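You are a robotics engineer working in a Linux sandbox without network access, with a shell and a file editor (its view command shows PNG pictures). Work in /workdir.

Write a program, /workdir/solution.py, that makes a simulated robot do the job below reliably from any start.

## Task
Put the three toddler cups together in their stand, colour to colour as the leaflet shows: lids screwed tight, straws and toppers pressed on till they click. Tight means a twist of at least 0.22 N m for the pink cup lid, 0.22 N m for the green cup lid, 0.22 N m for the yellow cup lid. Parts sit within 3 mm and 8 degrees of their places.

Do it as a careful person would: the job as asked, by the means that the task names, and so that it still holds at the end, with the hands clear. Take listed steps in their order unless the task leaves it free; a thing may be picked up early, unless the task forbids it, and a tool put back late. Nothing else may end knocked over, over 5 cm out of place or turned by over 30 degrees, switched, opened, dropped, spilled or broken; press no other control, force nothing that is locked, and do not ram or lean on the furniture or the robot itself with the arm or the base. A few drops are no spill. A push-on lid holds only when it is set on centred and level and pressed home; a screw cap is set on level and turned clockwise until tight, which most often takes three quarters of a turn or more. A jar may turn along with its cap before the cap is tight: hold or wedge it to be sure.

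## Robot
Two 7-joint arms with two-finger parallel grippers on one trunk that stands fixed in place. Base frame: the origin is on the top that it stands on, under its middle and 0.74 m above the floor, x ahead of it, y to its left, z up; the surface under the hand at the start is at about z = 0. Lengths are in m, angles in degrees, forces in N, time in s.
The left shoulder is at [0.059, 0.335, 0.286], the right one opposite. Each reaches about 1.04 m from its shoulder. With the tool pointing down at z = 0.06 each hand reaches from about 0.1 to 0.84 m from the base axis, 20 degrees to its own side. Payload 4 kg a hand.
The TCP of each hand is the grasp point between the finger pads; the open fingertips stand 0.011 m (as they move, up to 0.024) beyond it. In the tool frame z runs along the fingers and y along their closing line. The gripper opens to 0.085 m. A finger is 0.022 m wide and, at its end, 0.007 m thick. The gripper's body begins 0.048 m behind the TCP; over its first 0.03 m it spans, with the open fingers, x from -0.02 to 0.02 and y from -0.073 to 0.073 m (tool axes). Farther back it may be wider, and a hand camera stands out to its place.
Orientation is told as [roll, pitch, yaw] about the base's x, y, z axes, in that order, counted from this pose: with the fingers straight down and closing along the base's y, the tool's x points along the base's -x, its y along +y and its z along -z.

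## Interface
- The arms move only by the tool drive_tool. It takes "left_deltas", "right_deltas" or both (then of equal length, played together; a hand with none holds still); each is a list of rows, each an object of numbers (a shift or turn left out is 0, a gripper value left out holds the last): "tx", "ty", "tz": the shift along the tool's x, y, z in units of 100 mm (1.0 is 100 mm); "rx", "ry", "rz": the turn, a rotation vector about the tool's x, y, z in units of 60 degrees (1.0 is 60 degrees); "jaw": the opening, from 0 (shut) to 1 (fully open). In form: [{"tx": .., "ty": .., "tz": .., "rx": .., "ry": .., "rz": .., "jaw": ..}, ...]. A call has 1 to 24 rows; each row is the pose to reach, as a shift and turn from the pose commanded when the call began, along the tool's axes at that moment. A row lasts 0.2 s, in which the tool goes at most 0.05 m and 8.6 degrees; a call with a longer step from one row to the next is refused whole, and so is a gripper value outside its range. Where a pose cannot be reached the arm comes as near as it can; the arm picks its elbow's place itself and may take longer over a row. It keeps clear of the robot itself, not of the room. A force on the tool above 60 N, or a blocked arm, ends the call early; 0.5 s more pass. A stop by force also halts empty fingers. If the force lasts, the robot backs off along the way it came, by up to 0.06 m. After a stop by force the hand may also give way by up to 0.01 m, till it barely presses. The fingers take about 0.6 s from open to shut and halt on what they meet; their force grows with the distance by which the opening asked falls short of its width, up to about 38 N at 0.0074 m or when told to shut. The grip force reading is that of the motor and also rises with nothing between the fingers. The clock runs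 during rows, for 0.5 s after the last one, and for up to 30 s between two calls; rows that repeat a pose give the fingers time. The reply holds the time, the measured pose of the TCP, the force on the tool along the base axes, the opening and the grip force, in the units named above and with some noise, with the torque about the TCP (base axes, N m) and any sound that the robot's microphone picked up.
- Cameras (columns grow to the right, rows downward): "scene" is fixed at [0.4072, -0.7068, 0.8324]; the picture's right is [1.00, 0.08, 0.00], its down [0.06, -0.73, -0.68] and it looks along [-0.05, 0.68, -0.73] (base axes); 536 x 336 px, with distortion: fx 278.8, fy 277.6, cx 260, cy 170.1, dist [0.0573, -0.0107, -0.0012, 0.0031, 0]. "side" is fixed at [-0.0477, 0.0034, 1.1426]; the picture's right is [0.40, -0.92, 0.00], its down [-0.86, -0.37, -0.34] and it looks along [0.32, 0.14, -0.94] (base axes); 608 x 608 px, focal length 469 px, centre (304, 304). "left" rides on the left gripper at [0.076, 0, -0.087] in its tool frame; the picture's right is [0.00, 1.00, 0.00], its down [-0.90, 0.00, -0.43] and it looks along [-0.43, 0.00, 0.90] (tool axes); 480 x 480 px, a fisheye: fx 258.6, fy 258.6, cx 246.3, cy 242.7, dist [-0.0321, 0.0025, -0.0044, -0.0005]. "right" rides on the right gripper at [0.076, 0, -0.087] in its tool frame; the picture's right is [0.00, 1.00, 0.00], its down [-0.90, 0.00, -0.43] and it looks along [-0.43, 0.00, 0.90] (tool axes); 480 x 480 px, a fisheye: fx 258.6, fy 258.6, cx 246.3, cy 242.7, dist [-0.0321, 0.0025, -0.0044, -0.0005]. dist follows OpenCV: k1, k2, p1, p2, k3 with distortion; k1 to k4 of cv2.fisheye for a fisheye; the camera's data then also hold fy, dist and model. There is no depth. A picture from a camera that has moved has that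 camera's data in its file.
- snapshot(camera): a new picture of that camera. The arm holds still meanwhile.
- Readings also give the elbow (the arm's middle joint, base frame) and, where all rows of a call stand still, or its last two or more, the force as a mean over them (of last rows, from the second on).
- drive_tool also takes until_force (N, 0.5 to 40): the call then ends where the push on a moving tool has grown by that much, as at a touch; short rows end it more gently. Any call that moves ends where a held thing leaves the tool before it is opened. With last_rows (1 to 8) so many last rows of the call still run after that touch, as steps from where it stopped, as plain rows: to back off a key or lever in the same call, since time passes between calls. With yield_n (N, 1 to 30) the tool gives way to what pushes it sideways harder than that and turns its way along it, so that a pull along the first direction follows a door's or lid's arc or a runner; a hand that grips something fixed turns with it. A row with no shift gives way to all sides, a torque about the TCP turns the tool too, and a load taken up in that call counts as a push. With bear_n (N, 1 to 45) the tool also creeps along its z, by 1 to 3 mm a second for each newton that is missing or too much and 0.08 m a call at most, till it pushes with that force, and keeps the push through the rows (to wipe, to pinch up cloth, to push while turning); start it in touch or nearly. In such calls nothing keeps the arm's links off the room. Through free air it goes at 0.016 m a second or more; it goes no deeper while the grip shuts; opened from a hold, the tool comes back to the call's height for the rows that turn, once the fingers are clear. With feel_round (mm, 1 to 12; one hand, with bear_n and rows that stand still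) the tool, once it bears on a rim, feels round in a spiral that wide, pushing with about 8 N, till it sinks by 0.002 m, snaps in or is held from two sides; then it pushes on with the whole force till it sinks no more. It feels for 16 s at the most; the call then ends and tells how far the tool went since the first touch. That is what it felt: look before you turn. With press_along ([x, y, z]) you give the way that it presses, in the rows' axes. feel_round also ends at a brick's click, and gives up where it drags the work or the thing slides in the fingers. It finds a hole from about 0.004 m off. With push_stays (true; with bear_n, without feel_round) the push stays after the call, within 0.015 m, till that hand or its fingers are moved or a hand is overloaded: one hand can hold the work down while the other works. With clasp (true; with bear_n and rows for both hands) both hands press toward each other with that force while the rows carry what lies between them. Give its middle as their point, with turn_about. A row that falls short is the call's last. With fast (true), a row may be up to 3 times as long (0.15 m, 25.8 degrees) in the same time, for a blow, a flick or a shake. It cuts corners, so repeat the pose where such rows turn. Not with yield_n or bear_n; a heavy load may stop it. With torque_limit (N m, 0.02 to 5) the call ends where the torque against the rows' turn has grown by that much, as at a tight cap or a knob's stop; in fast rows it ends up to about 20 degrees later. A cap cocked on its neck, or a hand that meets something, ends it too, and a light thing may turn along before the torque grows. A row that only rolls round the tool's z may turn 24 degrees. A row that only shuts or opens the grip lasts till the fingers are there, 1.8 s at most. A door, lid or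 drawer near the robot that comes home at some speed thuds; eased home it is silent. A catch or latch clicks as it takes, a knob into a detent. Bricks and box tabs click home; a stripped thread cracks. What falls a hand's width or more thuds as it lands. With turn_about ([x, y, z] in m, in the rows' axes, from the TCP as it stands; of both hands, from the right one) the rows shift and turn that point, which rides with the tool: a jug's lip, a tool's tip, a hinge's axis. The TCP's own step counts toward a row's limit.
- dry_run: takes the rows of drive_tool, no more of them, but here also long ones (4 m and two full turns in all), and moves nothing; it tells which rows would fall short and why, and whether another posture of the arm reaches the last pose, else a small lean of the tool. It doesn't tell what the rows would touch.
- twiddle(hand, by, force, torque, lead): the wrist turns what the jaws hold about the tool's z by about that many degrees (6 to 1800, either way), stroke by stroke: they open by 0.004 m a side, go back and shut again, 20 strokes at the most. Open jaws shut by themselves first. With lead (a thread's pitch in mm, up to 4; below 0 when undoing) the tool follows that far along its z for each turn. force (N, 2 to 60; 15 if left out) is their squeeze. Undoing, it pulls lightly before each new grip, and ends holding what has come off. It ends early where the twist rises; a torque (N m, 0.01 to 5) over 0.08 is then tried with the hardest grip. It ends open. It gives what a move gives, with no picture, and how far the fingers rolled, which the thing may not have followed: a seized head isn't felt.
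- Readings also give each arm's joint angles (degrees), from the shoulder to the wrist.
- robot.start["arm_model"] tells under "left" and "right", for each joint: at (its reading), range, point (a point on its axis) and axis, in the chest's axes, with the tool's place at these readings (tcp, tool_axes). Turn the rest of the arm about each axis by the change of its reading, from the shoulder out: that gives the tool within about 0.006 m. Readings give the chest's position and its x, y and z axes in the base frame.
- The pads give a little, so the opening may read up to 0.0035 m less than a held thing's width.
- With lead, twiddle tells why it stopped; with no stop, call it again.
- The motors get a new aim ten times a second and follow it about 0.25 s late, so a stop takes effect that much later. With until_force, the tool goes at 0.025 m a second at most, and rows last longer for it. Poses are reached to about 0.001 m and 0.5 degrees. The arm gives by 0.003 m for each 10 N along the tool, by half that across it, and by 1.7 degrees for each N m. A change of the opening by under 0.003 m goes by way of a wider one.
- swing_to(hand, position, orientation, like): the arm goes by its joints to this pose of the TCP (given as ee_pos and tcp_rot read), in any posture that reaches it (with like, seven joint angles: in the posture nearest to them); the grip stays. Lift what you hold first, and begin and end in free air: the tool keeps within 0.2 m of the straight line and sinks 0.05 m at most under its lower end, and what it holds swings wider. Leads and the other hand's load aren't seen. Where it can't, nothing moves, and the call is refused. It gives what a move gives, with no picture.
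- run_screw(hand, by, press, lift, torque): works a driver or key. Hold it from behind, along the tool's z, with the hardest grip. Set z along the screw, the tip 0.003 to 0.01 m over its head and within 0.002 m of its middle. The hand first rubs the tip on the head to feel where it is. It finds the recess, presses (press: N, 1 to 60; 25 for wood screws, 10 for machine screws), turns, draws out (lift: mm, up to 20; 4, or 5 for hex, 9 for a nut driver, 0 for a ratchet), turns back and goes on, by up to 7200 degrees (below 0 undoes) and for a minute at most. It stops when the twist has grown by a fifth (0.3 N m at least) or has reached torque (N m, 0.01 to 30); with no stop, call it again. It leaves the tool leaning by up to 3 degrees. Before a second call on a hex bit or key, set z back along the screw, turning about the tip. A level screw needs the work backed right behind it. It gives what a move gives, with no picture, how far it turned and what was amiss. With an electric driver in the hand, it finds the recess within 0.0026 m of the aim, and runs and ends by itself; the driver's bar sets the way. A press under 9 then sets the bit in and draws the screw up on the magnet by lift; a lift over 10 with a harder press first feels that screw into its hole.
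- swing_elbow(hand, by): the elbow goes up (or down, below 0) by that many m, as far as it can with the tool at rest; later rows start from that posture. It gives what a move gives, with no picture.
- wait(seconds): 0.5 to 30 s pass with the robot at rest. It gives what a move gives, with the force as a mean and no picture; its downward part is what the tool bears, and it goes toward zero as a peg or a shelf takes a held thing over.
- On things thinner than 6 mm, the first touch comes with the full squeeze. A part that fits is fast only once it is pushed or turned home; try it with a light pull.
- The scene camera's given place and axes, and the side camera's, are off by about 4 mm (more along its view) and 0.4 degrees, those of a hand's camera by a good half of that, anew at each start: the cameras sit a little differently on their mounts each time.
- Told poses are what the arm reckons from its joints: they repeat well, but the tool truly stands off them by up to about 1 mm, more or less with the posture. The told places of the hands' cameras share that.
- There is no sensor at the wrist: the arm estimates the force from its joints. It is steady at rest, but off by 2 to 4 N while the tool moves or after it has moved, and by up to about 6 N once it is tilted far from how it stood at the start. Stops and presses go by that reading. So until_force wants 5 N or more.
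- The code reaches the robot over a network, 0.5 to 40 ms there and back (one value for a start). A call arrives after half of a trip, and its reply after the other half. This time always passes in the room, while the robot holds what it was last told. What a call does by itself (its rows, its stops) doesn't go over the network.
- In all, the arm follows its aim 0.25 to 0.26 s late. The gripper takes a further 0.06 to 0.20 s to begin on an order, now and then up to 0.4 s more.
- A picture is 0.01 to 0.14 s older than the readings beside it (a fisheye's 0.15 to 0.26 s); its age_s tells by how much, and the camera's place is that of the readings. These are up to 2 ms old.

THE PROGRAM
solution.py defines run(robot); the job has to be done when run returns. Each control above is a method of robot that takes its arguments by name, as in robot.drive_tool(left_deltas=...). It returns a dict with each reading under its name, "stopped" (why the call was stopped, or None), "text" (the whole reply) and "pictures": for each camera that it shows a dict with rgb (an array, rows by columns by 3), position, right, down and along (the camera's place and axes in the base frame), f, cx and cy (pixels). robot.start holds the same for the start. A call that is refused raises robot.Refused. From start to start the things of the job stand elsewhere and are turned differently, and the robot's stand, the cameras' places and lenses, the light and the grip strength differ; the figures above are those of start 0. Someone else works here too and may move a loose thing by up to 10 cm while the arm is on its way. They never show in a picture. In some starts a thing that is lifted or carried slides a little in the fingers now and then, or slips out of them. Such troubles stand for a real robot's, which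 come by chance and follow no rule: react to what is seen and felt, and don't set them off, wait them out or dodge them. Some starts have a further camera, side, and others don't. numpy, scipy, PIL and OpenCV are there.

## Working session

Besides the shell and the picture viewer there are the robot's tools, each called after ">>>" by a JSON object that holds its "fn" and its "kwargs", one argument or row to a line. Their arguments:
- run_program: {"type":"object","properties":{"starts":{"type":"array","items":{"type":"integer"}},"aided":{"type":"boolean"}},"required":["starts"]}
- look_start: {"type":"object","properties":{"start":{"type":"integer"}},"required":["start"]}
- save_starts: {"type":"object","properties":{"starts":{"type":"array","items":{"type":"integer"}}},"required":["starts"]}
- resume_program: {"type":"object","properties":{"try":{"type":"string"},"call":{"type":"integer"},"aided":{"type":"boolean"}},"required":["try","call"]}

Start 0 reads:
time_s: 0.0
left_ee_pos: [0.4777, 0.5947, 0.2754]
left_tcp_rot: [0.0, 0.0, 0.0]
left_ft_force: [0.0, 0.0, 0.0]
left_torque: [0.0, 0.0, 0.0]
left_width: 0.0851
left_grip_force: 0.0
left_joint angles: [-12.9, 28.5, 32.2, 78.2, -15.0, 77.6, -134.8]
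left_elbow: [0.257, 0.3822, 0.654]
right_ee_pos: [0.3751, 0.0257, 0.2985]
right_tcp_rot: [0.0, 0.0, 0.1]
right_ft_force: [0.0, 0.0, 0.0]
right_torque: [0.0, 0.0, 0.0]
right_width: 0.0851
right_grip_force: 0.0
right_joint angles: [49.0, 23.4, 1.2, 78.3, -0.5, 78.3, 132.2]
right_elbow: [0.1738, -0.2069, 0.6722]
chest position: [-0.0001, 0.0, 0.2858]
chest axes: [[1.0, 0.0, 0.0], [0.0, 1.0, 0.0], [0.0, 0.0, 1.0]]
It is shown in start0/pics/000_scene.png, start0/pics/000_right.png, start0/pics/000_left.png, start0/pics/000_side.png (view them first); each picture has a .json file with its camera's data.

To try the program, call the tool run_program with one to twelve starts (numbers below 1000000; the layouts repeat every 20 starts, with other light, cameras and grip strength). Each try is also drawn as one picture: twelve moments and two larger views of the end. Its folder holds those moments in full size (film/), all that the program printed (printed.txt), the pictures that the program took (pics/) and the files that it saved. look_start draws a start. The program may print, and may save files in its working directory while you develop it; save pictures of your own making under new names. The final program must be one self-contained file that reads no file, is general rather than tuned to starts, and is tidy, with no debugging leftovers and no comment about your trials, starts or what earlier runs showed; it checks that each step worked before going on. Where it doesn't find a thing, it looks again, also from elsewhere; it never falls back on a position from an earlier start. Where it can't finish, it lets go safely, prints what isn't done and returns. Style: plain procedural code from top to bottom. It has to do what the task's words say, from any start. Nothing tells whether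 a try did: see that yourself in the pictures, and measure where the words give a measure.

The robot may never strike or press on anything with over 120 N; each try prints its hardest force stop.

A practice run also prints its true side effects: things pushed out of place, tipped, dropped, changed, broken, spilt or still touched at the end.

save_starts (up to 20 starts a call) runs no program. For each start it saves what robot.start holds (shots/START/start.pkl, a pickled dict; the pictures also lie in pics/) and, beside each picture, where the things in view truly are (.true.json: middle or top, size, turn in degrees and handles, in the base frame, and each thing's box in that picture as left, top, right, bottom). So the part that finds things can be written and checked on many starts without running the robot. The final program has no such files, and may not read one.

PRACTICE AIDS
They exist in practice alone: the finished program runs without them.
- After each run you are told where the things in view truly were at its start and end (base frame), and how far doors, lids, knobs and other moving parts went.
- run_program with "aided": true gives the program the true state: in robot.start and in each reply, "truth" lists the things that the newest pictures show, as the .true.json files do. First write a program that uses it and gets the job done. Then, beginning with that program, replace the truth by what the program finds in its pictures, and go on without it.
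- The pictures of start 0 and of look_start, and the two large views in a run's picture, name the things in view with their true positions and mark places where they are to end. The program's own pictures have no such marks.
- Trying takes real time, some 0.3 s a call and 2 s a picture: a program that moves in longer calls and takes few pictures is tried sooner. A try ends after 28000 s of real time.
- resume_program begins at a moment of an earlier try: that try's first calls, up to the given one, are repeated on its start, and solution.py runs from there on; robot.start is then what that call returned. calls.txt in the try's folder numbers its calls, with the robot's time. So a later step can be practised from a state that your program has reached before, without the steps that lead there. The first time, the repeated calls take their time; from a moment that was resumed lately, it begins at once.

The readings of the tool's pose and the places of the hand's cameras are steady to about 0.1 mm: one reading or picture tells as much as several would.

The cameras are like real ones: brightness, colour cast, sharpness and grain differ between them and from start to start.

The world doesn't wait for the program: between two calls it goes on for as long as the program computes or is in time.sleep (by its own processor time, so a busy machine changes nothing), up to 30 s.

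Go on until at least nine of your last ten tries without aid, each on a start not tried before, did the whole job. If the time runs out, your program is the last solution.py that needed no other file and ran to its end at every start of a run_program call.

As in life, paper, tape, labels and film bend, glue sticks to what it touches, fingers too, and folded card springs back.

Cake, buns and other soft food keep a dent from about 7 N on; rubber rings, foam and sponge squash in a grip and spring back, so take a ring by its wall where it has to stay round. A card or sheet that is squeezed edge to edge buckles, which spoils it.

```bash
cd /workdir; ls -laR . | head -50; nproc; free -g; python3 -c "import numpy, scipy, cv2, PIL; print(numpy.__version__, scipy.__version__, cv2.__version__, PIL.__version__)"; python3 --version
```

```text
.:
total 16
drwxr-xr-x  4 agent agent 4096 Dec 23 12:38 .
drwxr-xr-x 22 root  root  4096 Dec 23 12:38 ..
drwxr-xr-x  2 agent agent 4096 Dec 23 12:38 pics
drwxr-xr-x  3 agent agent 4096 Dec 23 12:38 start0

./pics:
total 8
drwxr-xr-x 2 agent agent 4096 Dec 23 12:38 .
drwxr-xr-x 4 agent agent 4096 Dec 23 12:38 ..

./start0:
total 12
drwxr-xr-x 3 agent agent 4096 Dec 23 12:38 .
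drwxr-xr-x 4 agent agent 4096 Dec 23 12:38 ..
drwxr-xr-x 2 agent agent 4096 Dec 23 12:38 pics

./start0/pics:
total 1428
drwxr-xr-x 2 agent agent   4096 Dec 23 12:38 .
drwxr-xr-x 3 agent agent   4096 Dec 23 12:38 ..
-rw-r--r-- 1 agent agent    273 Jan  1  1970 000_left.json
-rw-r--r-- 1 agent agent 343146 Jan  1  1970 000_left.png
-rw-r--r-- 1 agent agent    274 Jan  1  1970 000_right.json
-rw-r--r-- 1 agent agent 322593 Jan  1  1970 000_right.png
-rw-r--r-- 1 agent agent    277 Jan  1  1970 000_scene.json
-rw-r--r-- 1 agent agent 287343 Jan  1  1970 000_scene.png
-rw-r--r-- 1 agent agent    199 Jan  1  1970 000_side.json
-rw-r--r-- 1 agent agent 477652 Jan  1  1970 000_side.png
2
               total        used        free      shared  buff/cache   available
Mem:               3           0           3           0           0           3
Swap:              0           0           0
2.3.5 1.16.1 4.12.0 12.3.0
Python 3.13.15
```

View /workdir/start0/pics/000_scene.png

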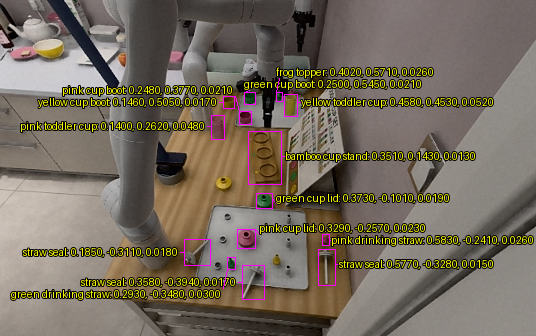

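View /workdir/start0/pics/000_right.png

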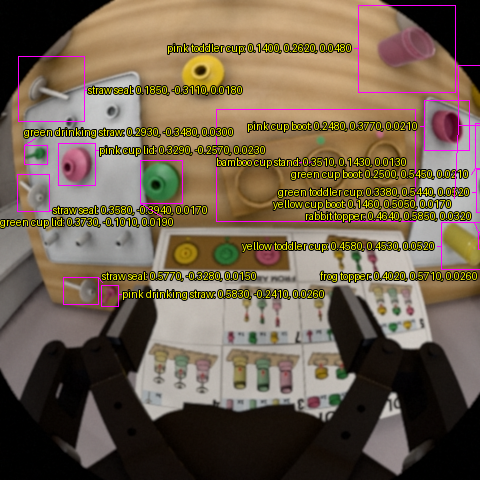

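View /workdir/start0/pics/000_left.png

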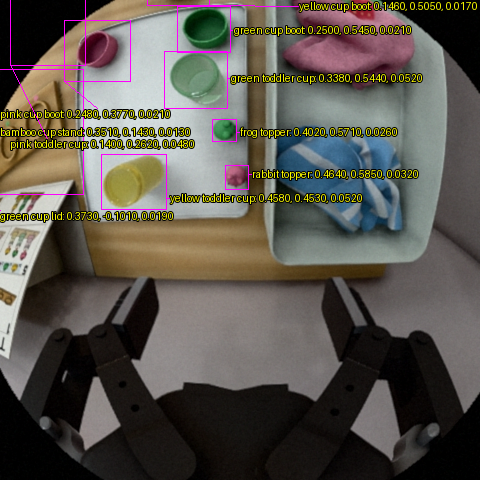

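View /workdir/start0/pics/000_side.png

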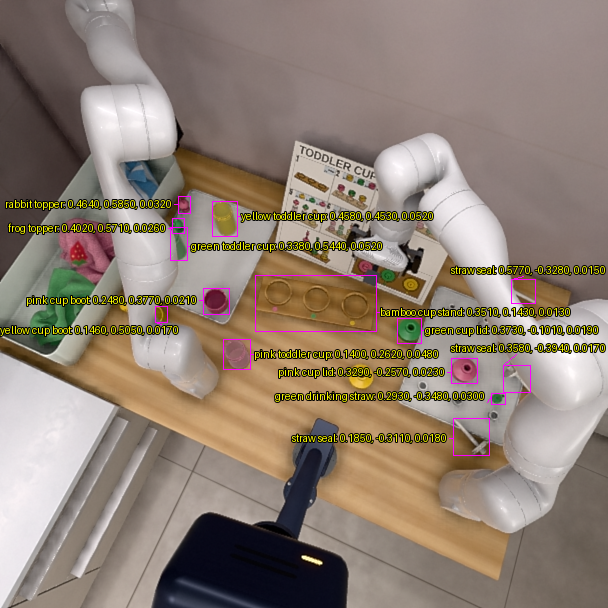

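>>> {"fn": "save_starts", "kwargs": {
  "starts": [0,1,2,3,4,5,6,7,8,9,10,11,12,13,14,15,16,17,18,19]
}}

```text
shots/0: start.pkl, pics/000_scene.true.json, pics/000_right.true.json, pics/000_left.true.json, pics/000_side.true.json
shots/1: start.pkl, pics/000_scene.true.json, pics/000_right.true.json, pics/000_left.true.json, pics/000_side.true.json
shots/2: start.pkl, pics/000_scene.true.json, pics/000_right.true.json, pics/000_left.true.json, pics/000_side.true.json
shots/3: start.pkl, pics/000_scene.true.json, pics/000_right.true.json, pics/000_left.true.json, pics/000_side.true.json
shots/4: start.pkl, pics/000_scene.true.json, pics/000_right.true.json, pics/000_left.true.json, pics/000_side.true.json
shots/5: start.pkl, pics/000_scene.true.json, pics/000_right.true.json, pics/000_left.true.json, pics/000_side.true.json
shots/6: start.pkl, pics/000_scene.true.json, pics/000_right.true.json, pics/000_left.true.json, pics/000_side.true.json
shots/7: start.pkl, pics/000_scene.true.json, pics/000_right.true.json, pics/000_left.true.json, pics/000_side.true.json
shots/8: start.pkl, pics/000_scene.true.json, pics/000_right.true.json, pics/000_left.true.json, pics/000_side.true.json
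shots/9: start.pkl, pics/000_scene.true.json, pics/000_right.true.json, pics/000_left.true.json, pics/000_side.true.json
shots/10: start.pkl, pics/000_scene.true.json, pics/000_right.true.json, pics/000_left.true.json, pics/000_side.true.json
shots/11: start.pkl, pics/000_scene.true.json, pics/000_right.true.json, pics/000_left.true.json, pics/000_side.true.json
shots/12: start.pkl, pics/000_scene.true.json, pics/000_right.true.json, pics/000_left.true.json, pics/000_side.true.json
shots/13: start.pkl, pics/000_scene.true.json, pics/000_right.true.json, pics/000_left.true.json, pics/000_side.true.json
shots/14: start.pkl, pics/000_scene.true.json, pics/000_right.true.json, pics/000_left.true.json, pics/000_side.true.json
shots/15: start.pkl, pics/000_scene.true.json, pics/000_right.true.json, pics/000_left.true.json, pics/000_side.true.json
shots/16: start.pkl, pics/000_scene.true.json, pics/000_right.true.json, pics/000_left.true.json, pics/000_side.true.json
shots/17: start.pkl, pics/000_scene.true.json, pics/000_right.true.json, pics/000_left.true.json, pics/000_side.true.json
shots/18: start.pkl, pics/000_scene.true.json, pics/000_right.true.json, pics/000_left.true.json, pics/000_side.true.json
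shots/19: start.pkl, pics/000_scene.true.json, pics/000_right.true.json, pics/000_left.true.json, pics/000_side.true.json
```

```bash
cd /workdir; cat start0/pics/*.json; ls -R shots | head -40
```

```text
{"position": [0.4028, 0.5952, 0.3631], "right": [0.0008, 1.0, 0.0021], "down": [0.9027, -0.0016, 0.4304], "along": [0.4304, 0.0016, -0.9027], "f": 258.6, "cx": 246.3, "cy": 242.7, "fy": 258.6, "dist": [-0.0321, 0.0025, -0.0044, -0.0005], "model": "fisheye", "age_s": 0.216}{"position": [0.2993, 0.0253, 0.3856], "right": [-0.0002, 1.0, 0.0025], "down": [0.9026, -0.0009, 0.4306], "along": [0.4306, 0.0024, -0.9026], "f": 258.6, "cx": 246.3, "cy": 242.7, "fy": 258.6, "dist": [-0.0321, 0.0025, -0.0044, -0.0005], "model": "fisheye", "age_s": 0.193}{"position": [0.4072, -0.7068, 0.8324], "right": [0.9968, 0.0794, 0.0], "down": [0.0582, -0.7304, -0.6806], "along": [-0.0541, 0.6784, -0.7327], "f": 278.8, "cx": 260.0, "cy": 170.1, "fy": 277.6, "dist": [0.0573, -0.0107, -0.0012, 0.0031, 0], "model": "radial", "age_s": 0.037}{"position": [-0.0477, 0.0034, 1.1426], "right": [0.3964, -0.9181, 0.0], "down": [-0.8619, -0.3721, -0.3444], "along": [0.3162, 0.1365, -0.9388], "f": 469.3, "cx": 304.0, "cy": 304.0, "age_s": 0.035}shots:
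0
1
10
11
12
13
14
15
16
17
18
19
2
3
4
5
6
7
8
9

shots/0:
pics
start.pkl

shots/0/pics:
000_left.json
000_left.png
000_left.true.json
000_right.json
000_right.png
000_right.true.json
000_scene.json
000_scene.png
000_scene.true.json
000_side.json
000_side.png
000_side.true.json
```

```bash
cd /workdir; python3 -c "
import json,pickle
for c in ['side','right','left']:
    d=json.load(open(f'shots/0/pics/000_{c}.true.json'))
    print(c)
    for t in (d if isinstance(d,list) else d.items()): print(t)
s=pickle.load(open('shots/0/start.pkl','rb'))
for k,v in s.items():
    if k!='pictures': print(k,v)
print(s['pictures'].keys())
print({k:v for k,v in s['pictures']['left'].items() if k!='rgb'})
"
```

```text
side
('time_s', 0.0)
('things', [{'name': 'bamboo cup stand', 'centre': [0.351, 0.143, 0.013], 'size': [0.3, 0.1, 0.026], 'yaw': -77.0, 'tilt': 0, 'foot_top_z': [0.0, 0.026], 'box': [255, 275, 376, 331]}, {'name': 'pink cup boot', 'centre': [0.248, 0.377, 0.021], 'size': [0.058, 0.058, 0.034], 'yaw': 39.0, 'tilt': 0, 'foot_top_z': [0.004, 0.038], 'box': [203, 288, 229, 314]}, {'name': 'pink toddler cup', 'centre': [0.14, 0.262, 0.048], 'size': [0.052, 0.052, 0.095], 'yaw': -19.0, 'tilt': 0, 'foot_top_z': [0.0, 0.095], 'box': [223, 339, 250, 369]}, {'name': 'straw seal', 'centre': [0.358, -0.394, 0.017], 'size': [0.048, 0.048, 0.098], 'yaw': 155.0, 'tilt': 74, 'foot_top_z': [-0.024, 0.058], 'box': [503, 365, 530, 392]}, {'name': 'green cup boot', 'centre': [0.25, 0.545, 0.021], 'size': [0.058, 0.058, 0.034], 'yaw': -5.0, 'tilt': 0, 'foot_top_z': [0.004, 0.038]}, {'name': 'green toddler cup', 'centre': [0.338, 0.544, 0.052], 'size': [0.052, 0.052, 0.095], 'yaw': -34.0, 'tilt': 0, 'foot_top_z': [0.004, 0.099], 'box': [170, 227, 187, 260]}, {'name': 'straw seal', 'centre':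 [0.185, -0.311, 0.018], 'size': [0.048, 0.048, 0.098], 'yaw': -32.0, 'tilt': 82, 'foot_top_z': [-0.017, 0.054], 'box': [453, 418, 489, 455]}, {'name': 'yellow cup boot', 'centre': [0.146, 0.505, 0.017], 'size': [0.058, 0.058, 0.034], 'yaw': 26.0, 'tilt': 0, 'foot_top_z': [0.0, 0.034], 'box': [155, 306, 167, 322]}, {'name': 'yellow toddler cup', 'centre': [0.458, 0.453, 0.052], 'size': [0.052, 0.052, 0.095], 'yaw': -109.0, 'tilt': 0, 'foot_top_z': [0.004, 0.099], 'box': [212, 201, 237, 236]}, {'name': 'straw seal', 'centre': [0.577, -0.328, 0.015], 'size': [0.048, 0.048, 0.098], 'yaw': 180.0, 'tilt': 76, 'foot_top_z': [-0.02, 0.05], 'box': [511, 279, 535, 303]}, {'name': 'pink cup lid', 'centre': [0.329, -0.257, 0.023], 'size': [0.058, 0.058, 0.037], 'yaw': 43.0, 'tilt': 0, 'foot_top_z': [0.004, 0.041], 'box': [451, 358, 477, 383]}, {'name': 'pink drinking straw', 'centre': [0.583, -0.241, 0.026], 'size': [0.023, 0.023, 0.052], 'yaw': 148.0, 'tilt': 0, 'foot_top_z': [0.0, 0.052]}, {'name': 'rabbit topper', 'centre': [0.464, 0.585, 0.032], 'size': [0.028, 0.028, 0.057], 'yaw': 68.0, 'tilt': 0, 'foot_top_z': [0.004, 0.061], 'box': [178, 196, 190, 213]}, {'name': 'green cup lid', 'centre': [0.373, -0.101, 0.019], 'size': [0.058, 0.058, 0.037], 'yaw': 76.0, 'tilt': 0, 'foot_top_z': [0.0, 0.037], 'box': [397, 318, 421, 343]}, {'name': 'green drinking straw', 'centre': [0.293, -0.348, 0.03], 'size': [0.023, 0.023, 0.052], 'yaw': 134.0, 'tilt': 0, 'foot_top_z': [0.004, 0.056], 'box': [491, 393, 505, 404]}, {'name': 'frog topper', 'centre': [0.402, 0.571, 0.026], 'size': [0.028, 0.028, 0.043], 'yaw': -178.0, 'tilt': 0, 'foot_top_z': [0.004, 0.047], 'box': [172, 218, 184, 233]}])
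right
('time_s', 0.0)
('things', [{'name': 'bamboo cup stand', 'centre': [0.351, 0.143, 0.013], 'size': [0.3, 0.1, 0.026], 'yaw': -77.0, 'tilt': 0, 'foot_top_z': [0.0, 0.026], 'box': [216, 109, 415, 221]}, {'name': 'pink cup boot', 'centre': [0.248, 0.377, 0.021], 'size': [0.058, 0.058, 0.034], 'yaw': 39.0, 'tilt': 0, 'foot_top_z': [0.004, 0.038], 'box': [424, 100, 469, 150]}, {'name': 'pink toddler cup', 'centre': [0.14, 0.262, 0.048], 'size': [0.052, 0.052, 0.095], 'yaw': -19.0, 'tilt': 0, 'foot_top_z': [0.0, 0.095], 'box': [358, 5, 455, 92]}, {'name': 'straw seal', 'centre': [0.358, -0.394, 0.017], 'size': [0.048, 0.048, 0.098], 'yaw': 155.0, 'tilt': 74, 'foot_top_z': [-0.024, 0.058], 'box': [17, 174, 49, 211]}, {'name': 'green cup boot', 'centre': [0.25, 0.545, 0.021], 'size': [0.058, 0.058, 0.034], 'yaw': -5.0, 'tilt': 0, 'foot_top_z': [0.004, 0.038], 'box': [475, 123, 509, 168]}, {'name': 'green toddler cup', 'centre': [0.338, 0.544, 0.052], 'size': [0.052, 0.052, 0.095], 'yaw': -34.0, 'tilt': 0, 'foot_top_z': [0.004, 0.099], 'box': [476, 169, 519, 212]}, {'name': 'straw seal', 'centre': [0.185, -0.311, 0.018], 'size': [0.048, 0.048, 0.098], 'yaw': -32.0, 'tilt': 82, 'foot_top_z': [-0.017, 0.054], 'box': [18, 56, 84, 121]}, {'name': 'yellow cup boot', 'centre': [0.146, 0.505, 0.017], 'size': [0.058, 0.058, 0.034], 'yaw': 26.0, 'tilt': 0, 'foot_top_z': [0.0, 0.034], 'box': [458, 65, 505, 125]}, {'name': 'yellow toddler cup', 'centre': [0.458, 0.453, 0.052], 'size': [0.052, 0.052, 0.095], 'yaw': -109.0, 'tilt': 0, 'foot_top_z': [0.004, 0.099], 'box': [441, 222, 484, 269]}, {'name': 'straw seal', 'centre': [0.577, -0.328, 0.015], 'size': [0.048, 0.048, 0.098], 'yaw': 180.0, 'tilt': 76, 'foot_top_z': [-0.02, 0.05], 'box': [63, 277, 98, 304]}, {'name': 'pink cup lid', 'centre':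 [0.329, -0.257, 0.023], 'size': [0.058, 0.058, 0.037], 'yaw': 43.0, 'tilt': 0, 'foot_top_z': [0.004, 0.041], 'box': [58, 143, 95, 185]}, {'name': 'pink drinking straw', 'centre': [0.583, -0.241, 0.026], 'size': [0.023, 0.023, 0.052], 'yaw': 148.0, 'tilt': 0, 'foot_top_z': [0.0, 0.052], 'box': [101, 285, 118, 306]}, {'name': 'rabbit topper', 'centre': [0.464, 0.585, 0.032], 'size': [0.028, 0.028, 0.057], 'yaw': 68.0, 'tilt': 0, 'foot_top_z': [0.004, 0.061], 'box': [478, 232, 496, 249]}, {'name': 'green cup lid', 'centre': [0.373, -0.101, 0.019], 'size': [0.058, 0.058, 0.037], 'yaw': 76.0, 'tilt': 0, 'foot_top_z': [0.0, 0.037], 'box': [140, 160, 182, 203]}, {'name': 'green drinking straw', 'centre': [0.293, -0.348, 0.03], 'size': [0.023, 0.023, 0.052], 'yaw': 134.0, 'tilt': 0, 'foot_top_z': [0.004, 0.056], 'box': [24, 145, 47, 164]}, {'name': 'frog topper', 'centre': [0.402, 0.571, 0.026], 'size': [0.028, 0.028, 0.043], 'yaw': -178.0, 'tilt': 0, 'foot_top_z': [0.004, 0.047], 'box': [481, 206, 498, 224]}])
left
('time_s', 0.0)
('things', [{'name': 'bamboo cup stand', 'centre': [0.351, 0.143, 0.013], 'size': [0.3, 0.1, 0.026], 'yaw': -77.0, 'tilt': 0, 'foot_top_z': [0.0, 0.026], 'box': [-29, 69, 83, 194]}, {'name': 'pink cup boot', 'centre': [0.248, 0.377, 0.021], 'size': [0.058, 0.058, 0.034], 'yaw': 39.0, 'tilt': 0, 'foot_top_z': [0.004, 0.038], 'box': [64, 20, 130, 81]}, {'name': 'pink toddler cup', 'centre': [0.14, 0.262, 0.048], 'size': [0.052, 0.052, 0.095], 'yaw': -19.0, 'tilt': 0, 'foot_top_z': [0.0, 0.095], 'box': [10, -2, 85, 65]}, {'name': 'straw seal', 'centre': [0.358, -0.394, 0.017], 'size': [0.048, 0.048, 0.098], 'yaw': 155.0, 'tilt': 74, 'foot_top_z': [-0.024, 0.058]}, {'name': 'green cup boot', 'centre': [0.25, 0.545, 0.021], 'size': [0.058, 0.058, 0.034],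 'yaw': -5.0, 'tilt': 0, 'foot_top_z': [0.004, 0.038], 'box': [177, 6, 230, 52]}, {'name': 'green toddler cup', 'centre': [0.338, 0.544, 0.052], 'size': [0.052, 0.052, 0.095], 'yaw': -34.0, 'tilt': 0, 'foot_top_z': [0.004, 0.099], 'box': [164, 51, 227, 108]}, {'name': 'straw seal', 'centre': [0.185, -0.311, 0.018], 'size': [0.048, 0.048, 0.098], 'yaw': -32.0, 'tilt': 82, 'foot_top_z': [-0.017, 0.054]}, {'name': 'yellow cup boot', 'centre': [0.146, 0.505, 0.017], 'size': [0.058, 0.058, 0.034], 'yaw': 26.0, 'tilt': 0, 'foot_top_z': [0.0, 0.034], 'box': [147, -35, 209, 5]}, {'name': 'yellow toddler cup', 'centre': [0.458, 0.453, 0.052], 'size': [0.052, 0.052, 0.095], 'yaw': -109.0, 'tilt': 0, 'foot_top_z': [0.004, 0.099], 'box': [101, 154, 166, 209]}, {'name': 'straw seal', 'centre': [0.577, -0.328, 0.015], 'size': [0.048, 0.048, 0.098], 'yaw': 180.0, 'tilt': 76, 'foot_top_z': [-0.02, 0.05]}, {'name': 'pink cup lid', 'centre': [0.329, -0.257, 0.023], 'size': [0.058, 0.058, 0.037], 'yaw': 43.0, 'tilt': 0, 'foot_top_z': [0.004, 0.041]}, {'name': 'pink drinking straw', 'centre': [0.583, -0.241, 0.026], 'size': [0.023, 0.023, 0.052], 'yaw': 148.0, 'tilt': 0, 'foot_top_z': [0.0, 0.052]}, {'name': 'rabbit topper', 'centre': [0.464, 0.585, 0.032], 'size': [0.028, 0.028, 0.057], 'yaw': 68.0, 'tilt': 0, 'foot_top_z': [0.004, 0.061], 'box': [225, 165, 248, 189]}, {'name': 'green cup lid', 'centre': [0.373, -0.101, 0.019], 'size': [0.058, 0.058, 0.037], 'yaw': 76.0, 'tilt': 0, 'foot_top_z': [0.0, 0.037], 'box': [-28, 165, -23, 182]}, {'name': 'green drinking straw', 'centre': [0.293, -0.348, 0.03], 'size': [0.023, 0.023, 0.052], 'yaw': 134.0, 'tilt': 0, 'foot_top_z': [0.004, 0.056]}, {'name': 'frog topper', 'centre': [0.402, 0.571, 0.026], 'size': [0.028, 0.028, 0.043], 'yaw': -178.0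, 'tilt': 0, 'foot_top_z': [0.004, 0.047], 'box': [212, 119, 236, 141]}])
stopped None
text time_s: 0.0
left_ee_pos: [0.4777, 0.5947, 0.2754]
left_tcp_rot: [0.0, 0.0, 0.0]
left_ft_force: [0.0, 0.0, 0.0]
left_torque: [0.0, 0.0, 0.0]
left_width: 0.0851
left_grip_force: 0.0
left_joint angles: [-12.9, 28.5, 32.2, 78.2, -15.0, 77.6, -134.8]
left_elbow: [0.257, 0.3822, 0.654]
right_ee_pos: [0.3751, 0.0257, 0.2985]
right_tcp_rot: [0.0, 0.0, 0.1]
right_ft_force: [0.0, 0.0, 0.0]
right_torque: [0.0, 0.0, 0.0]
right_width: 0.0851
right_grip_force: 0.0
right_joint angles: [49.0, 23.4, 1.2, 78.3, -0.5, 78.3, 132.2]
right_elbow: [0.1738, -0.2069, 0.6722]
chest position: [-0.0001, 0.0, 0.2858]
chest axes: [[1.0, 0.0, 0.0], [0.0, 1.0, 0.0], [0.0, 0.0, 1.0]]
time_s 0.0
left_ee_pos [0.4777, 0.5947, 0.2754]
left_tcp_rot [0.0, 0.0, 0.0]
left_ft_force [0.0, 0.0, 0.0]
left_torque [0.0, 0.0, 0.0]
left_width 0.0851
left_grip_force 0.0
left_joint angles [-12.9, 28.5, 32.2, 78.2, -15.0, 77.6, -134.8]
left_elbow [0.257, 0.3822, 0.654]
right_ee_pos [0.3751, 0.0257, 0.2985]
right_tcp_rot [0.0, 0.0, 0.1]
right_ft_force [0.0, 0.0, 0.0]
right_torque [0.0, 0.0, 0.0]
right_width 0.0851
right_grip_force 0.0
right_joint angles [49.0, 23.4, 1.2, 78.3, -0.5, 78.3, 132.2]
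right_elbow [0.1738, -0.2069, 0.6722]
chest position [-0.0001, 0.0, 0.2858]
chest axes [[1.0, 0.0, 0.0], [0.0, 1.0, 0.0], [0.0, 0.0, 1.0]]
arm_model {'left': {'at': [-12.93, 28.47, 32.18, 78.19, -15.04, 77.58, -134.8], 'range': [[-175.0, 175.0], [-126.0, 126.0], [-175.0, 175.0], [2.0, 145.0], [-175.0, 175.0], [-117.0, 117.0], [-175.0, 175.0]], 'point': [[0.06, 0.33, -0.1283], [0.0588, 0.3352, 0.0], [0.1551, 0.3639, 0.185], [0.257, 0.3817, 0.3683], [0.4046, 0.5216, 0.3218], [0.4776, 0.5948, 0.299], [0.4776, 0.5948, 0.1316]], 'axis': [[0.0, 0.0, -1.0], [-0.2237, 0.9747, 0.0], [0.4647, 0.1067, 0.879], [-0.6457, 0.7202, 0.2539], [0.6882, 0.6929, -0.2151], [-0.7094, 0.7048, 0.0005], [-0.0004, 0.0003, -1.0]], 'slides': [False, False, False, False, False, False, False], 'tcp': [0.4776, 0.5948, -0.0105], 'tool_axes': [[-1.0, 0.0002, 0.0004], [0.0002, 1.0, 0.0003], [-0.0004, 0.0003, -1.0]]}, 'right': {'at': [49.04, 23.36, 1.16, 78.35, -0.5, 78.27, 132.18], 'range': [[-175.0, 175.0], [-126.0, 126.0], [-175.0, 175.0], [2.0, 145.0], [-175.0, 175.0], [-117.0, 117.0], [-175.0, 175.0]], 'point': [[0.06, -0.33, -0.1283], [0.0641, -0.3335, 0.0], [0.1236, -0.2747, 0.1932], [0.1735, -0.2074, 0.3863], [0.3057, -0.0518, 0.3439], [0.3751, 0.0252, 0.3224], [0.375, 0.0255, 0.155]], 'axis': [[0.0, 0.0, 1.0], [-0.7551, 0.6556, 0.0], [-0.26, -0.2994, -0.918], [-0.7428, 0.6695, -0.008], [-0.6568, -0.7263, 0.2028], [-0.7416, 0.6708, 0.0004], [0.0, -0.0006, 1.0]], 'slides': [False, False, False, False, False, False, False], 'tcp': [0.375, 0.0256, 0.0129], 'tool_axes': [[-1.0, -0.0009, 0.0], [-0.0009, 1.0, 0.0006], [0.0, 0.0006, -1.0]]}}
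dict_keys(['scene', 'right', 'left', 'side'])
{'position': array([0.4028, 0.5952, 0.3631]), 'right': array([8.0e-04, 1.0e+00, 2.1e-03]), 'down': array([ 0.9027, -0.0016,  0.4304]), 'along': array([ 0.4304,  0.0016, -0.9027]), 'f': 258.6, 'cx': 246.3, 'cy': 242.7, 'fy': 258.6, 'dist': array([-0.0321,  0.0025, -0.0044, -0.0005]), 'model': 'fisheye', 'age_s': 0.216}
```

```bash
cd /workdir; mkdir -p v; python3 -c "
from PIL import Image
im=Image.open('shots/0/pics/000_side.png'); im.crop((250,120,470,340)).resize((1100,1100),Image.LANCZOS).save('v/a.png')
im=Image.open('shots/0/pics/000_right.png'); im.resize((1200,1200),Image.LANCZOS).save('v/b.png')
"
```

```text
(no output)
```

View /workdir/v/b.png

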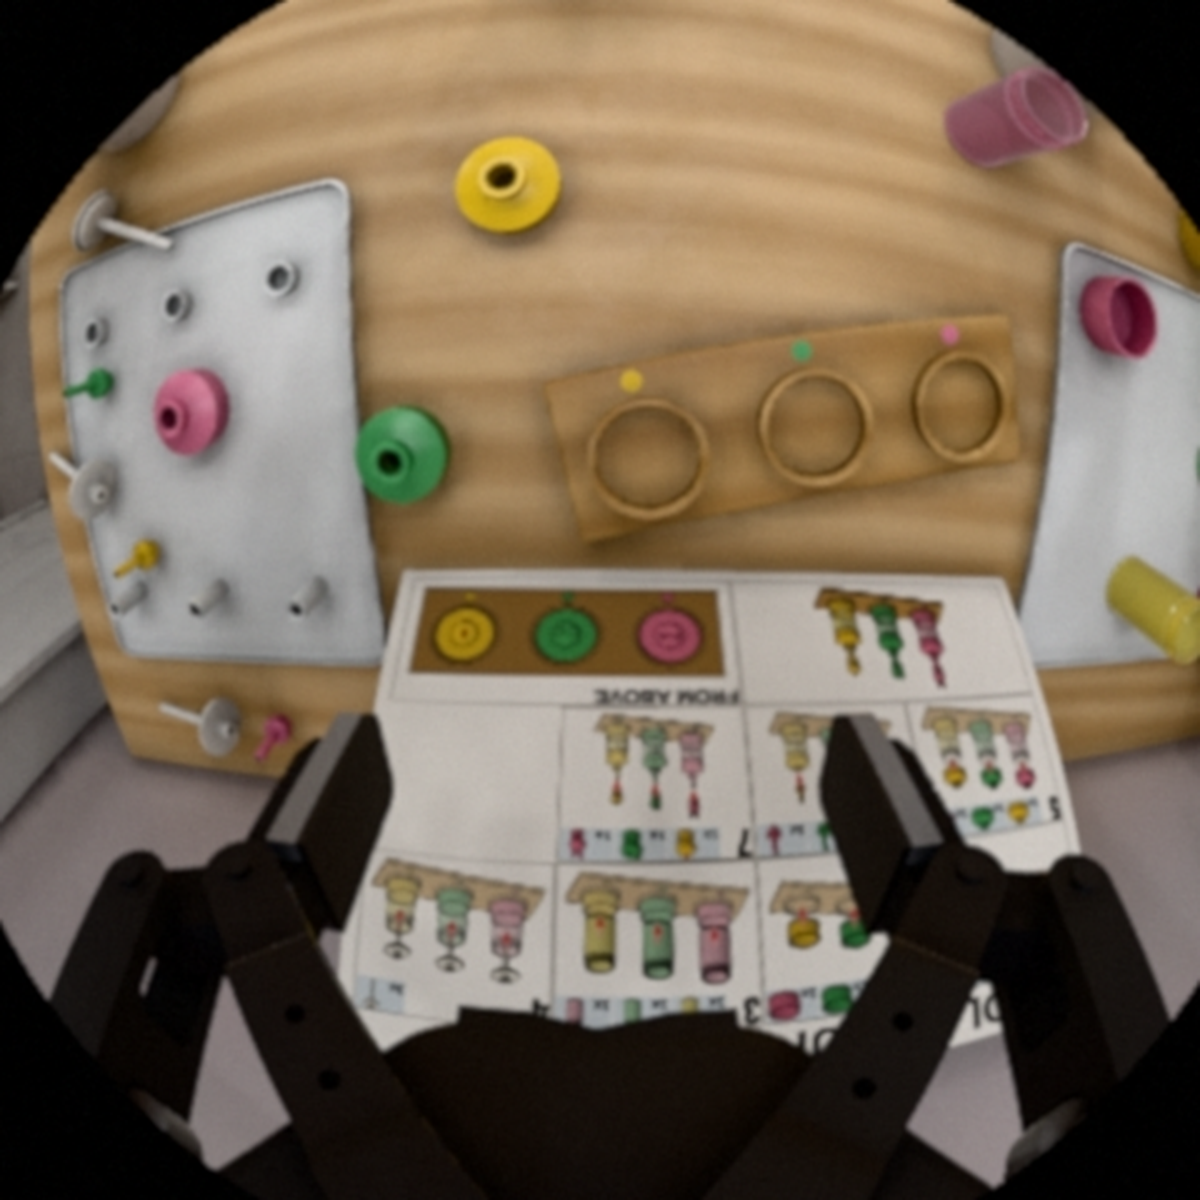

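```bash
cd /workdir; cat > truth.py <<'E'
import json,glob
def things(s):
    out=[]
    for f in glob.glob(f'/workdir/shots/{s}/pics/*.true.json'):
        for t in json.load(open(f))['things']:
            if not any(o['name']==t['name'] and o['centre']==t['centre'] for o in out): out.append(t)
    return sorted(out,key=lambda t:t['name'])
if __name__=='__main__':
    import pickle
    for s in range(20):
        st=pickle.load(open(f'shots/{s}/start.pkl','rb'))
        print('---',s,list(st['pictures']),st['left_ee_pos'],st['right_ee_pos'], st['chest position'])
        for t in things(s): print('  ',t['name'][:22].ljust(22),t['centre'],t['yaw'],t['tilt'],t['foot_top_z'], t['size'] if s<1 else '')
E
python3 truth.py | head -150
```

```text
--- 0 ['scene', 'right', 'left', 'side'] [0.4777, 0.5947, 0.2754] [0.3751, 0.0257, 0.2985] [-0.0001, 0.0, 0.2858]
   bamboo cup stand       [0.351, 0.143, 0.013] -77.0 0 [0.0, 0.026] [0.3, 0.1, 0.026]
   frog topper            [0.402, 0.571, 0.026] -178.0 0 [0.004, 0.047] [0.028, 0.028, 0.043]
   green cup boot         [0.25, 0.545, 0.021] -5.0 0 [0.004, 0.038] [0.058, 0.058, 0.034]
   green cup lid          [0.373, -0.101, 0.019] 76.0 0 [0.0, 0.037] [0.058, 0.058, 0.037]
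   green drinking straw   [0.293, -0.348, 0.03] 134.0 0 [0.004, 0.056] [0.023, 0.023, 0.052]
   green toddler cup      [0.338, 0.544, 0.052] -34.0 0 [0.004, 0.099] [0.052, 0.052, 0.095]
   pink cup boot          [0.248, 0.377, 0.021] 39.0 0 [0.004, 0.038] [0.058, 0.058, 0.034]
   pink cup lid           [0.329, -0.257, 0.023] 43.0 0 [0.004, 0.041] [0.058, 0.058, 0.037]
   pink drinking straw    [0.583, -0.241, 0.026] 148.0 0 [0.0, 0.052] [0.023, 0.023, 0.052]
   pink toddler cup       [0.14, 0.262, 0.048] -19.0 0 [0.0, 0.095] [0.052, 0.052, 0.095]
   rabbit topper          [0.464, 0.585, 0.032] 68.0 0 [0.004, 0.061] [0.028, 0.028, 0.057]
   straw seal             [0.358, -0.394, 0.017] 155.0 74 [-0.024, 0.058] [0.048, 0.048, 0.098]
   straw seal             [0.185, -0.311, 0.018] -32.0 82 [-0.017, 0.054] [0.048, 0.048, 0.098]
   straw seal             [0.577, -0.328, 0.015] 180.0 76 [-0.02, 0.05] [0.048, 0.048, 0.098]
   yellow cup boot        [0.146, 0.505, 0.017] 26.0 0 [0.0, 0.034] [0.058, 0.058, 0.034]
   yellow toddler cup     [0.458, 0.453, 0.052] -109.0 0 [0.004, 0.099] [0.052, 0.052, 0.095]
--- 1 ['scene', 'right', 'left', 'side'] [0.4646, 0.5537, 0.3373] [0.3723, 0.0531, 0.3055] [0.0, -0.0, 0.2858]
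   bamboo cup stand       [0.262, 0.131, 0.013] 35.0 0 [0.0, 0.026] 
   frog topper            [0.229, 0.29, 0.022] 101.0 0 [0.0, 0.043] 
   green cup boot         [0.253, 0.45, 0.021] 90.0 0 [0.004, 0.038] 
   green cup lid          [0.152, -0.342, 0.019] -95.0 0 [0.0, 0.037] 
   green drinking straw   [0.299, -0.444, 0.026] -7.0 0 [0.0, 0.052] 
   green toddler cup      [0.562, 0.406, 0.048] -124.0 0 [0.0, 0.095] 
   pink cup boot          [0.453, 0.412, 0.021] -64.0 0 [0.004, 0.038] 
   pink cup lid           [0.366, -0.33, 0.023] -117.0 0 [0.004, 0.041] 
   pink drinking straw    [0.578, -0.152, 0.026] 14.0 0 [0.0, 0.052] 
   pink toddler cup       [0.462, 0.5, 0.052] -11.0 0 [0.004, 0.099] 
   rabbit topper          [0.312, 0.573, 0.032] 155.0 0 [0.004, 0.061] 
   straw seal             [0.323, -0.057, 0.015] 91.0 76 [-0.028, 0.058] 
   straw seal             [0.435, -0.247, 0.019] 167.0 76 [-0.016, 0.054] 
   straw seal             [0.536, -0.322, 0.018] 112.0 80 [-0.014, 0.05] 
   yellow cup boot        [0.555, 0.493, 0.017] -79.0 0 [0.0, 0.034] 
   yellow toddler cup     [0.326, 0.369, 0.052] 60.0 0 [0.004, 0.099] 
--- 2 ['scene', 'right', 'left', 'side'] [0.4198, 0.1874, 0.3358] [0.4983, -0.2174, 0.2547] [-0.0001, -0.0001, 0.2857]
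   bamboo cup stand       [0.308, -0.083, 0.013] -96.0 0 [0.0, 0.026] 
   frog topper            [0.217, 0.235, 0.026] -59.0 0 [0.004, 0.047] 
   green cup boot         [0.317, 0.227, 0.021] -90.0 0 [0.004, 0.038] 
   green cup lid          [0.279, -0.353, 0.023] -2.0 0 [0.004, 0.041] 
   green drinking straw   [0.18, -0.352, 0.03] 82.0 0 [0.004, 0.056] 
   green toddler cup      [0.45, 0.365, 0.052] 114.0 0 [0.004, 0.099] 
   pink cup boot          [0.263, 0.303, 0.021] -5.0 0 [0.004, 0.038] 
   pink cup lid           [0.295, -0.45, 0.023] -162.0 0 [0.004, 0.041] 
   pink drinking straw    [0.508, -0.52, 0.026] -98.0 0 [0.0, 0.052] 
   pink toddler cup       [0.434, 0.268, 0.052] 64.0 0 [0.004, 0.099] 
   rabbit topper          [0.112, 0.229, 0.028] -137.0 0 [0.0, 0.057] 
   straw seal             [0.141, -0.146, 0.015] -35.0 76 [-0.02, 0.05] 
   straw seal             [0.403, -0.376, 0.019] 101.0 76 [-0.016, 0.054] 
   straw seal             [0.423, -0.578, 0.015] -88.0 76 [-0.028, 0.058] 
   yellow cup boot        [0.317, 0.403, 0.021] -90.0 0 [0.004, 0.038] 
   yellow toddler cup     [0.343, 0.152, 0.048] 5.0 0 [0.0, 0.095] 
--- 3 ['scene', 'right', 'left', 'side'] [0.4309, 0.16, 0.3015] [0.4731, -0.2674, 0.2646] [-0.0, -0.0001, 0.2858]
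   bamboo cup stand       [0.242, -0.083, 0.013] -111.0 0 [0.0, 0.026] 
   frog topper            [0.202, 0.285, 0.026] -135.0 0 [0.004, 0.047] 
   green cup boot         [0.308, 0.227, 0.021] -90.0 0 [0.004, 0.038] 
   green cup lid          [0.347, -0.32, 0.023] -42.0 0 [0.004, 0.041] 
   green drinking straw   [0.169, -0.293, 0.03] 26.0 0 [0.004, 0.056] 
   green toddler cup      [0.385, 0.339, 0.052] 78.0 0 [0.004, 0.099] 
   pink cup boot          [0.308, 0.315, 0.021] -90.0 0 [0.004, 0.038] 
   pink cup lid           [0.273, -0.506, 0.023] 159.0 0 [0.004, 0.041] 
   pink drinking straw    [0.118, -0.418, 0.026] 35.0 0 [0.0, 0.052] 
   pink toddler cup       [0.32, 0.138, 0.048] -28.0 0 [0.0, 0.095] 
   rabbit topper          [0.057, 0.167, 0.028] 121.0 0 [0.0, 0.057] 
   straw seal             [0.492, -0.365, 0.017] -87.0 74 [-0.024, 0.058] 
   straw seal             [0.435, -0.47, 0.019] -140.0 77 [-0.02, 0.058] 
   straw seal             [0.245, -0.407, 0.019] 29.0 76 [-0.018, 0.056] 
   yellow cup boot        [0.308, 0.403, 0.021] -90.0 0 [0.004, 0.038] 
   yellow toddler cup     [0.542, 0.262, 0.048] -149.0 0 [0.0, 0.095] 
--- 4 ['scene', 'right', 'left', 'side'] [0.4235, 0.4268, 0.3127] [0.3744, 0.0392, 0.3252] [0.0002, -0.0, 0.2858]
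   bamboo cup stand       [0.321, 0.125, 0.013] 77.0 0 [0.0, 0.026] 
   frog topper            [0.145, 0.442, 0.022] 40.0 0 [0.0, 0.043] 
   green cup boot         [0.382, 0.388, 0.021] -90.0 0 [0.004, 0.038] 
   green cup lid          [0.36, -0.087, 0.019] 101.0 0 [0.0, 0.037] 
   green drinking straw   [0.282, -0.426, 0.026] -151.0 0 [0.0, 0.052] 
   green toddler cup      [0.477, 0.369, 0.052] -78.0 0 [0.004, 0.099] 
   pink cup boot          [0.301, 0.456, 0.021] 72.0 0 [0.004, 0.038] 
   pink cup lid           [0.374, -0.431, 0.019] 26.0 0 [0.0, 0.037] 
   pink drinking straw    [0.157, -0.272, 0.026] 82.0 0 [0.0, 0.052] 
   pink toddler cup       [0.575, 0.423, 0.048] -133.0 0 [0.0, 0.095] 
   rabbit topper          [0.174, 0.301, 0.028] 125.0 0 [0.0, 0.057] 
   straw seal             [0.163, -0.051, 0.015] 82.0 76 [-0.02, 0.05] 
   straw seal             [0.519, -0.262, 0.017] -119.0 74 [-0.024, 0.058] 
   straw seal             [0.291, -0.29, 0.019] -156.0 76 [-0.021, 0.06] 
   yellow cup boot        [0.149, 0.531, 0.017] 3.0 0 [0.0, 0.034] 
   yellow toddler cup     [0.465, 0.525, 0.052] -55.0 0 [0.004, 0.099] 
--- 5 ['scene', 'right', 'left', 'side'] [0.409, 0.2092, 0.3038] [0.4485, -0.1014, 0.281] [0.0001, -0.0, 0.2857]
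   bamboo cup stand       [0.273, -0.05, 0.013] -90.0 0 [0.0, 0.026] 
   frog topper            [0.108, 0.067, 0.022] -114.0 0 [0.0, 0.043] 
   green cup boot         [0.407, 0.326, 0.021] 112.0 0 [0.004, 0.038] 
   green cup lid          [0.158, -0.085, 0.019] 160.0 0 [0.0, 0.037] 
   green drinking straw   [0.159, -0.368, 0.03] -41.0 0 [0.004, 0.056] 
   green toddler cup      [0.32, 0.334, 0.052] -136.0 0 [0.004, 0.099] 
   pink cup boot          [0.518, 0.278, 0.017] 158.0 0 [0.0, 0.034] 
   pink cup lid           [0.058, -0.234, 0.019] -113.0 0 [0.0, 0.037] 
   pink drinking straw    [0.457, -0.459, 0.03] 35.0 0 [0.004, 0.056] 
   pink toddler cup       [0.214, 0.407, 0.052] 15.0 0 [0.004, 0.099] 
   rabbit topper          [0.3, 0.14, 0.028] 29.0 0 [0.0, 0.057] 
   straw seal             [0.481, -0.308, 0.02] 61.0 84 [-0.009, 0.05] 
   straw seal             [0.275, -0.535, 0.022] -123.0 81 [-0.014, 0.058] 
   straw seal             [0.193, -0.581, 0.015] -94.0 71 [-0.026, 0.056] 
   yellow cup boot        [0.151, 0.137, 0.017] -13.0 0 [0.0, 0.034] 
   yellow toddler cup     [0.545, 0.378, 0.048] 10.0 0 [0.0, 0.095] 
--- 6 ['scene', 'right', 'left', 'side'] [0.4077, 0.632, 0.2898] [0.3736, 0.0402, 0.2689] [0.0, -0.0001, 0.2859]
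   bamboo cup stand       [0.338, 0.1, 0.013] -88.0 0 [0.0, 0.026] 
   frog topper            [0.289, 0.293, 0.022] -43.0 0 [0.0, 0.043] 
   green cup boot         [0.228, 0.458, 0.021] -29.0 0 [0.004, 0.038] 
   green cup lid          [0.525, -0.429, 0.019] -178.0 0 [0.0, 0.037] 
   green drinking straw   [0.09, -0.244, 0.026] 179.0 0 [0.0, 0.052] 
   green toddler cup      [0.587, 0.483, 0.048] 63.0 0 [0.0, 0.095] 
   pink cup boot          [0.342, 0.457, 0.021] -89.0 0 [0.004, 0.038] 
   pink cup lid           [0.263, -0.361, 0.023] -174.0 0 [0.004, 0.041] 
   pink drinking straw    [0.557, -0.179, 0.026] -151.0 0 [0.0, 0.052] 
   pink toddler cup       [0.39, 0.303, 0.048] 117.0 0 [0.0, 0.095] 
   rabbit topper          [0.342, 0.376, 0.032] -139.0 0 [0.004, 0.061] 
   straw seal             [0.462, -0.202, 0.019] 76.0 76 [-0.016, 0.054] 
   straw seal             [0.149, -0.14, 0.015] 38.0 76 [-0.02, 0.05] 
   straw seal             [0.28, -0.132, 0.017] -179.0 79 [-0.016, 0.05] 
   yellow cup boot        [0.358, 0.553, 0.021] -90.0 0 [0.004, 0.038] 
   yellow toddler cup     [0.436, 0.403, 0.052] 79.0 0 [0.004, 0.099] 
--- 7 ['scene', 'right', 'left', 'side'] [0.4294, 0.5579, 0.2609] [0.3762, 0.0042, 0.2402] [0.0001, -0.0001, 0.2857]
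   bamboo cup stand       [0.339, 0.05, 0.013] -94.0 0 [0.0, 0.026] 
   frog topper            [0.559, 0.317, 0.022] -51.0 0 [0.0, 0.043] 
   green cup boot         [0.397, 0.249, 0.017] 89.0 0 [0.0, 0.034] 
   green cup lid          [0.572, -0.324, 0.019] 134.0 0 [0.0, 0.037] 
   green drinking straw   [0.397, -0.419, 0.03] 33.0 0 [0.004, 0.056] 
   green toddler cup      [0.29, 0.343, 0.052] -179.0 0 [0.004, 0.099] 
   pink cup boot          [0.358, 0.415, 0.021] -90.0 0 [0.004, 0.038] 
   pink cup lid           [0.321, -0.33, 0.023] -89.0 0 [0.004, 0.041] 
   pink drinking straw    [0.209, -0.124, 0.026] -138.0 0 [0.0, 0.052] 
   pink toddler cup       [0.489, 0.324, 0.052] -84.0 0 [0.004, 0.099] 
   rabbit topper          [0.234, 0.494, 0.032] -25.0 0 [0.004, 0.061] 
   straw seal             [0.547, -0.432, 0.017] -111.0 74 [-0.029, 0.063] 
   straw seal             [0.407, -0.313, 0.019] -107.0 76 [-0.024, 0.062] 
   straw seal             [0.237, -0.415, 0.022] -159.0 80 [-0.011, 0.054] 
   yellow cup boot        [0.358, 0.503, 0.021] -90.0 0 [0.004, 0.038] 
   yellow toddler cup     [0.453, 0.428, 0.052] -18.0 0 [0.004, 0.099] 
--- 8 ['scene', 'right', 'left', 'side'] [0.4643, 0.5439, 0.2727] [0.3753, 0.0255, 0.2839] [0.0, -0.0, 0.2859]
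   bamboo cup stand       [0.311, 0.153, 0.013] -87.0 0 [0.0, 0.026] 
   frog topper            [0.521, 0.483, 0.022] -59.0 0 [0.0, 0.043] 
   green cup boot         [0.271, 0.429, 0.021] 103.0 0 [0.004, 0.038] 
   green cup lid          [0.358, -0.138, 0.023] -19.0 0 [0.004, 0.041] 
   green drinking straw   [0.314, -0.375, 0.026] 128.0 0 [0.0, 0.052] 
   green toddler cup      [0.402, 0.574, 0.052] -160.0 0 [0.004, 0.099] 
   pink cup boot          [0.188, 0.263, 0.017] 56.0 0 [0.0, 0.034] 
   pink cup lid           [0.076, -0.227, 0.019] -129.0 0 [0.0, 0.037] 
   pink drinking straw    [0.083, -0.054, 0.026] -104.0 0 [0.0, 0.052] 
   pink toddler cup       [0.373, 0.44, 0.052] 42.0 0 [0.004, 0.099] 
   rabbit topper          [0.178, 0.465, 0.032] 48.0 0 [0.004, 0.061] 
   straw seal             [0.482, -0.222, 0.019] 155.0 83 [-0.016, 0.054] 
   straw seal             [0.413, -0.215, 0.053] -90.0 0 [0.004, 0.103] Traceback (most recent call last):
  File "/workdir/truth.py", line 13, in <module>
    for t in things(s): print('  ',t['name'][:22].ljust(22),t['centre'],t['yaw'],t['tilt'],t['foot_top_z'], t['size'] if s<1 else '')
                        ~~~~~^^^^^^^^^^^^^^^^^^^^^^^^^^^^^^^^^^^^^^^^^^^^^^^^^^^^^^^^^^^^^^^^^^^^^^^^^^^^^^^^^^^^^^^^^^^^^^^^^^^^^^^^
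BrokenPipeError: [Errno 32] Broken pipe
```

```bash
cd /workdir; python3 -c "
from PIL import Image
for k in range(2):
    W=Image.new('RGB',(608*3,608*2))
    for i in range(6):
        W.paste(Image.open(f'shots/{k*6+i+1}/pics/000_side.png'),(608*(i%3),608*(i//3)))
    W.save(f'v/m{k}.png')
"
```

```text
(no output)
```

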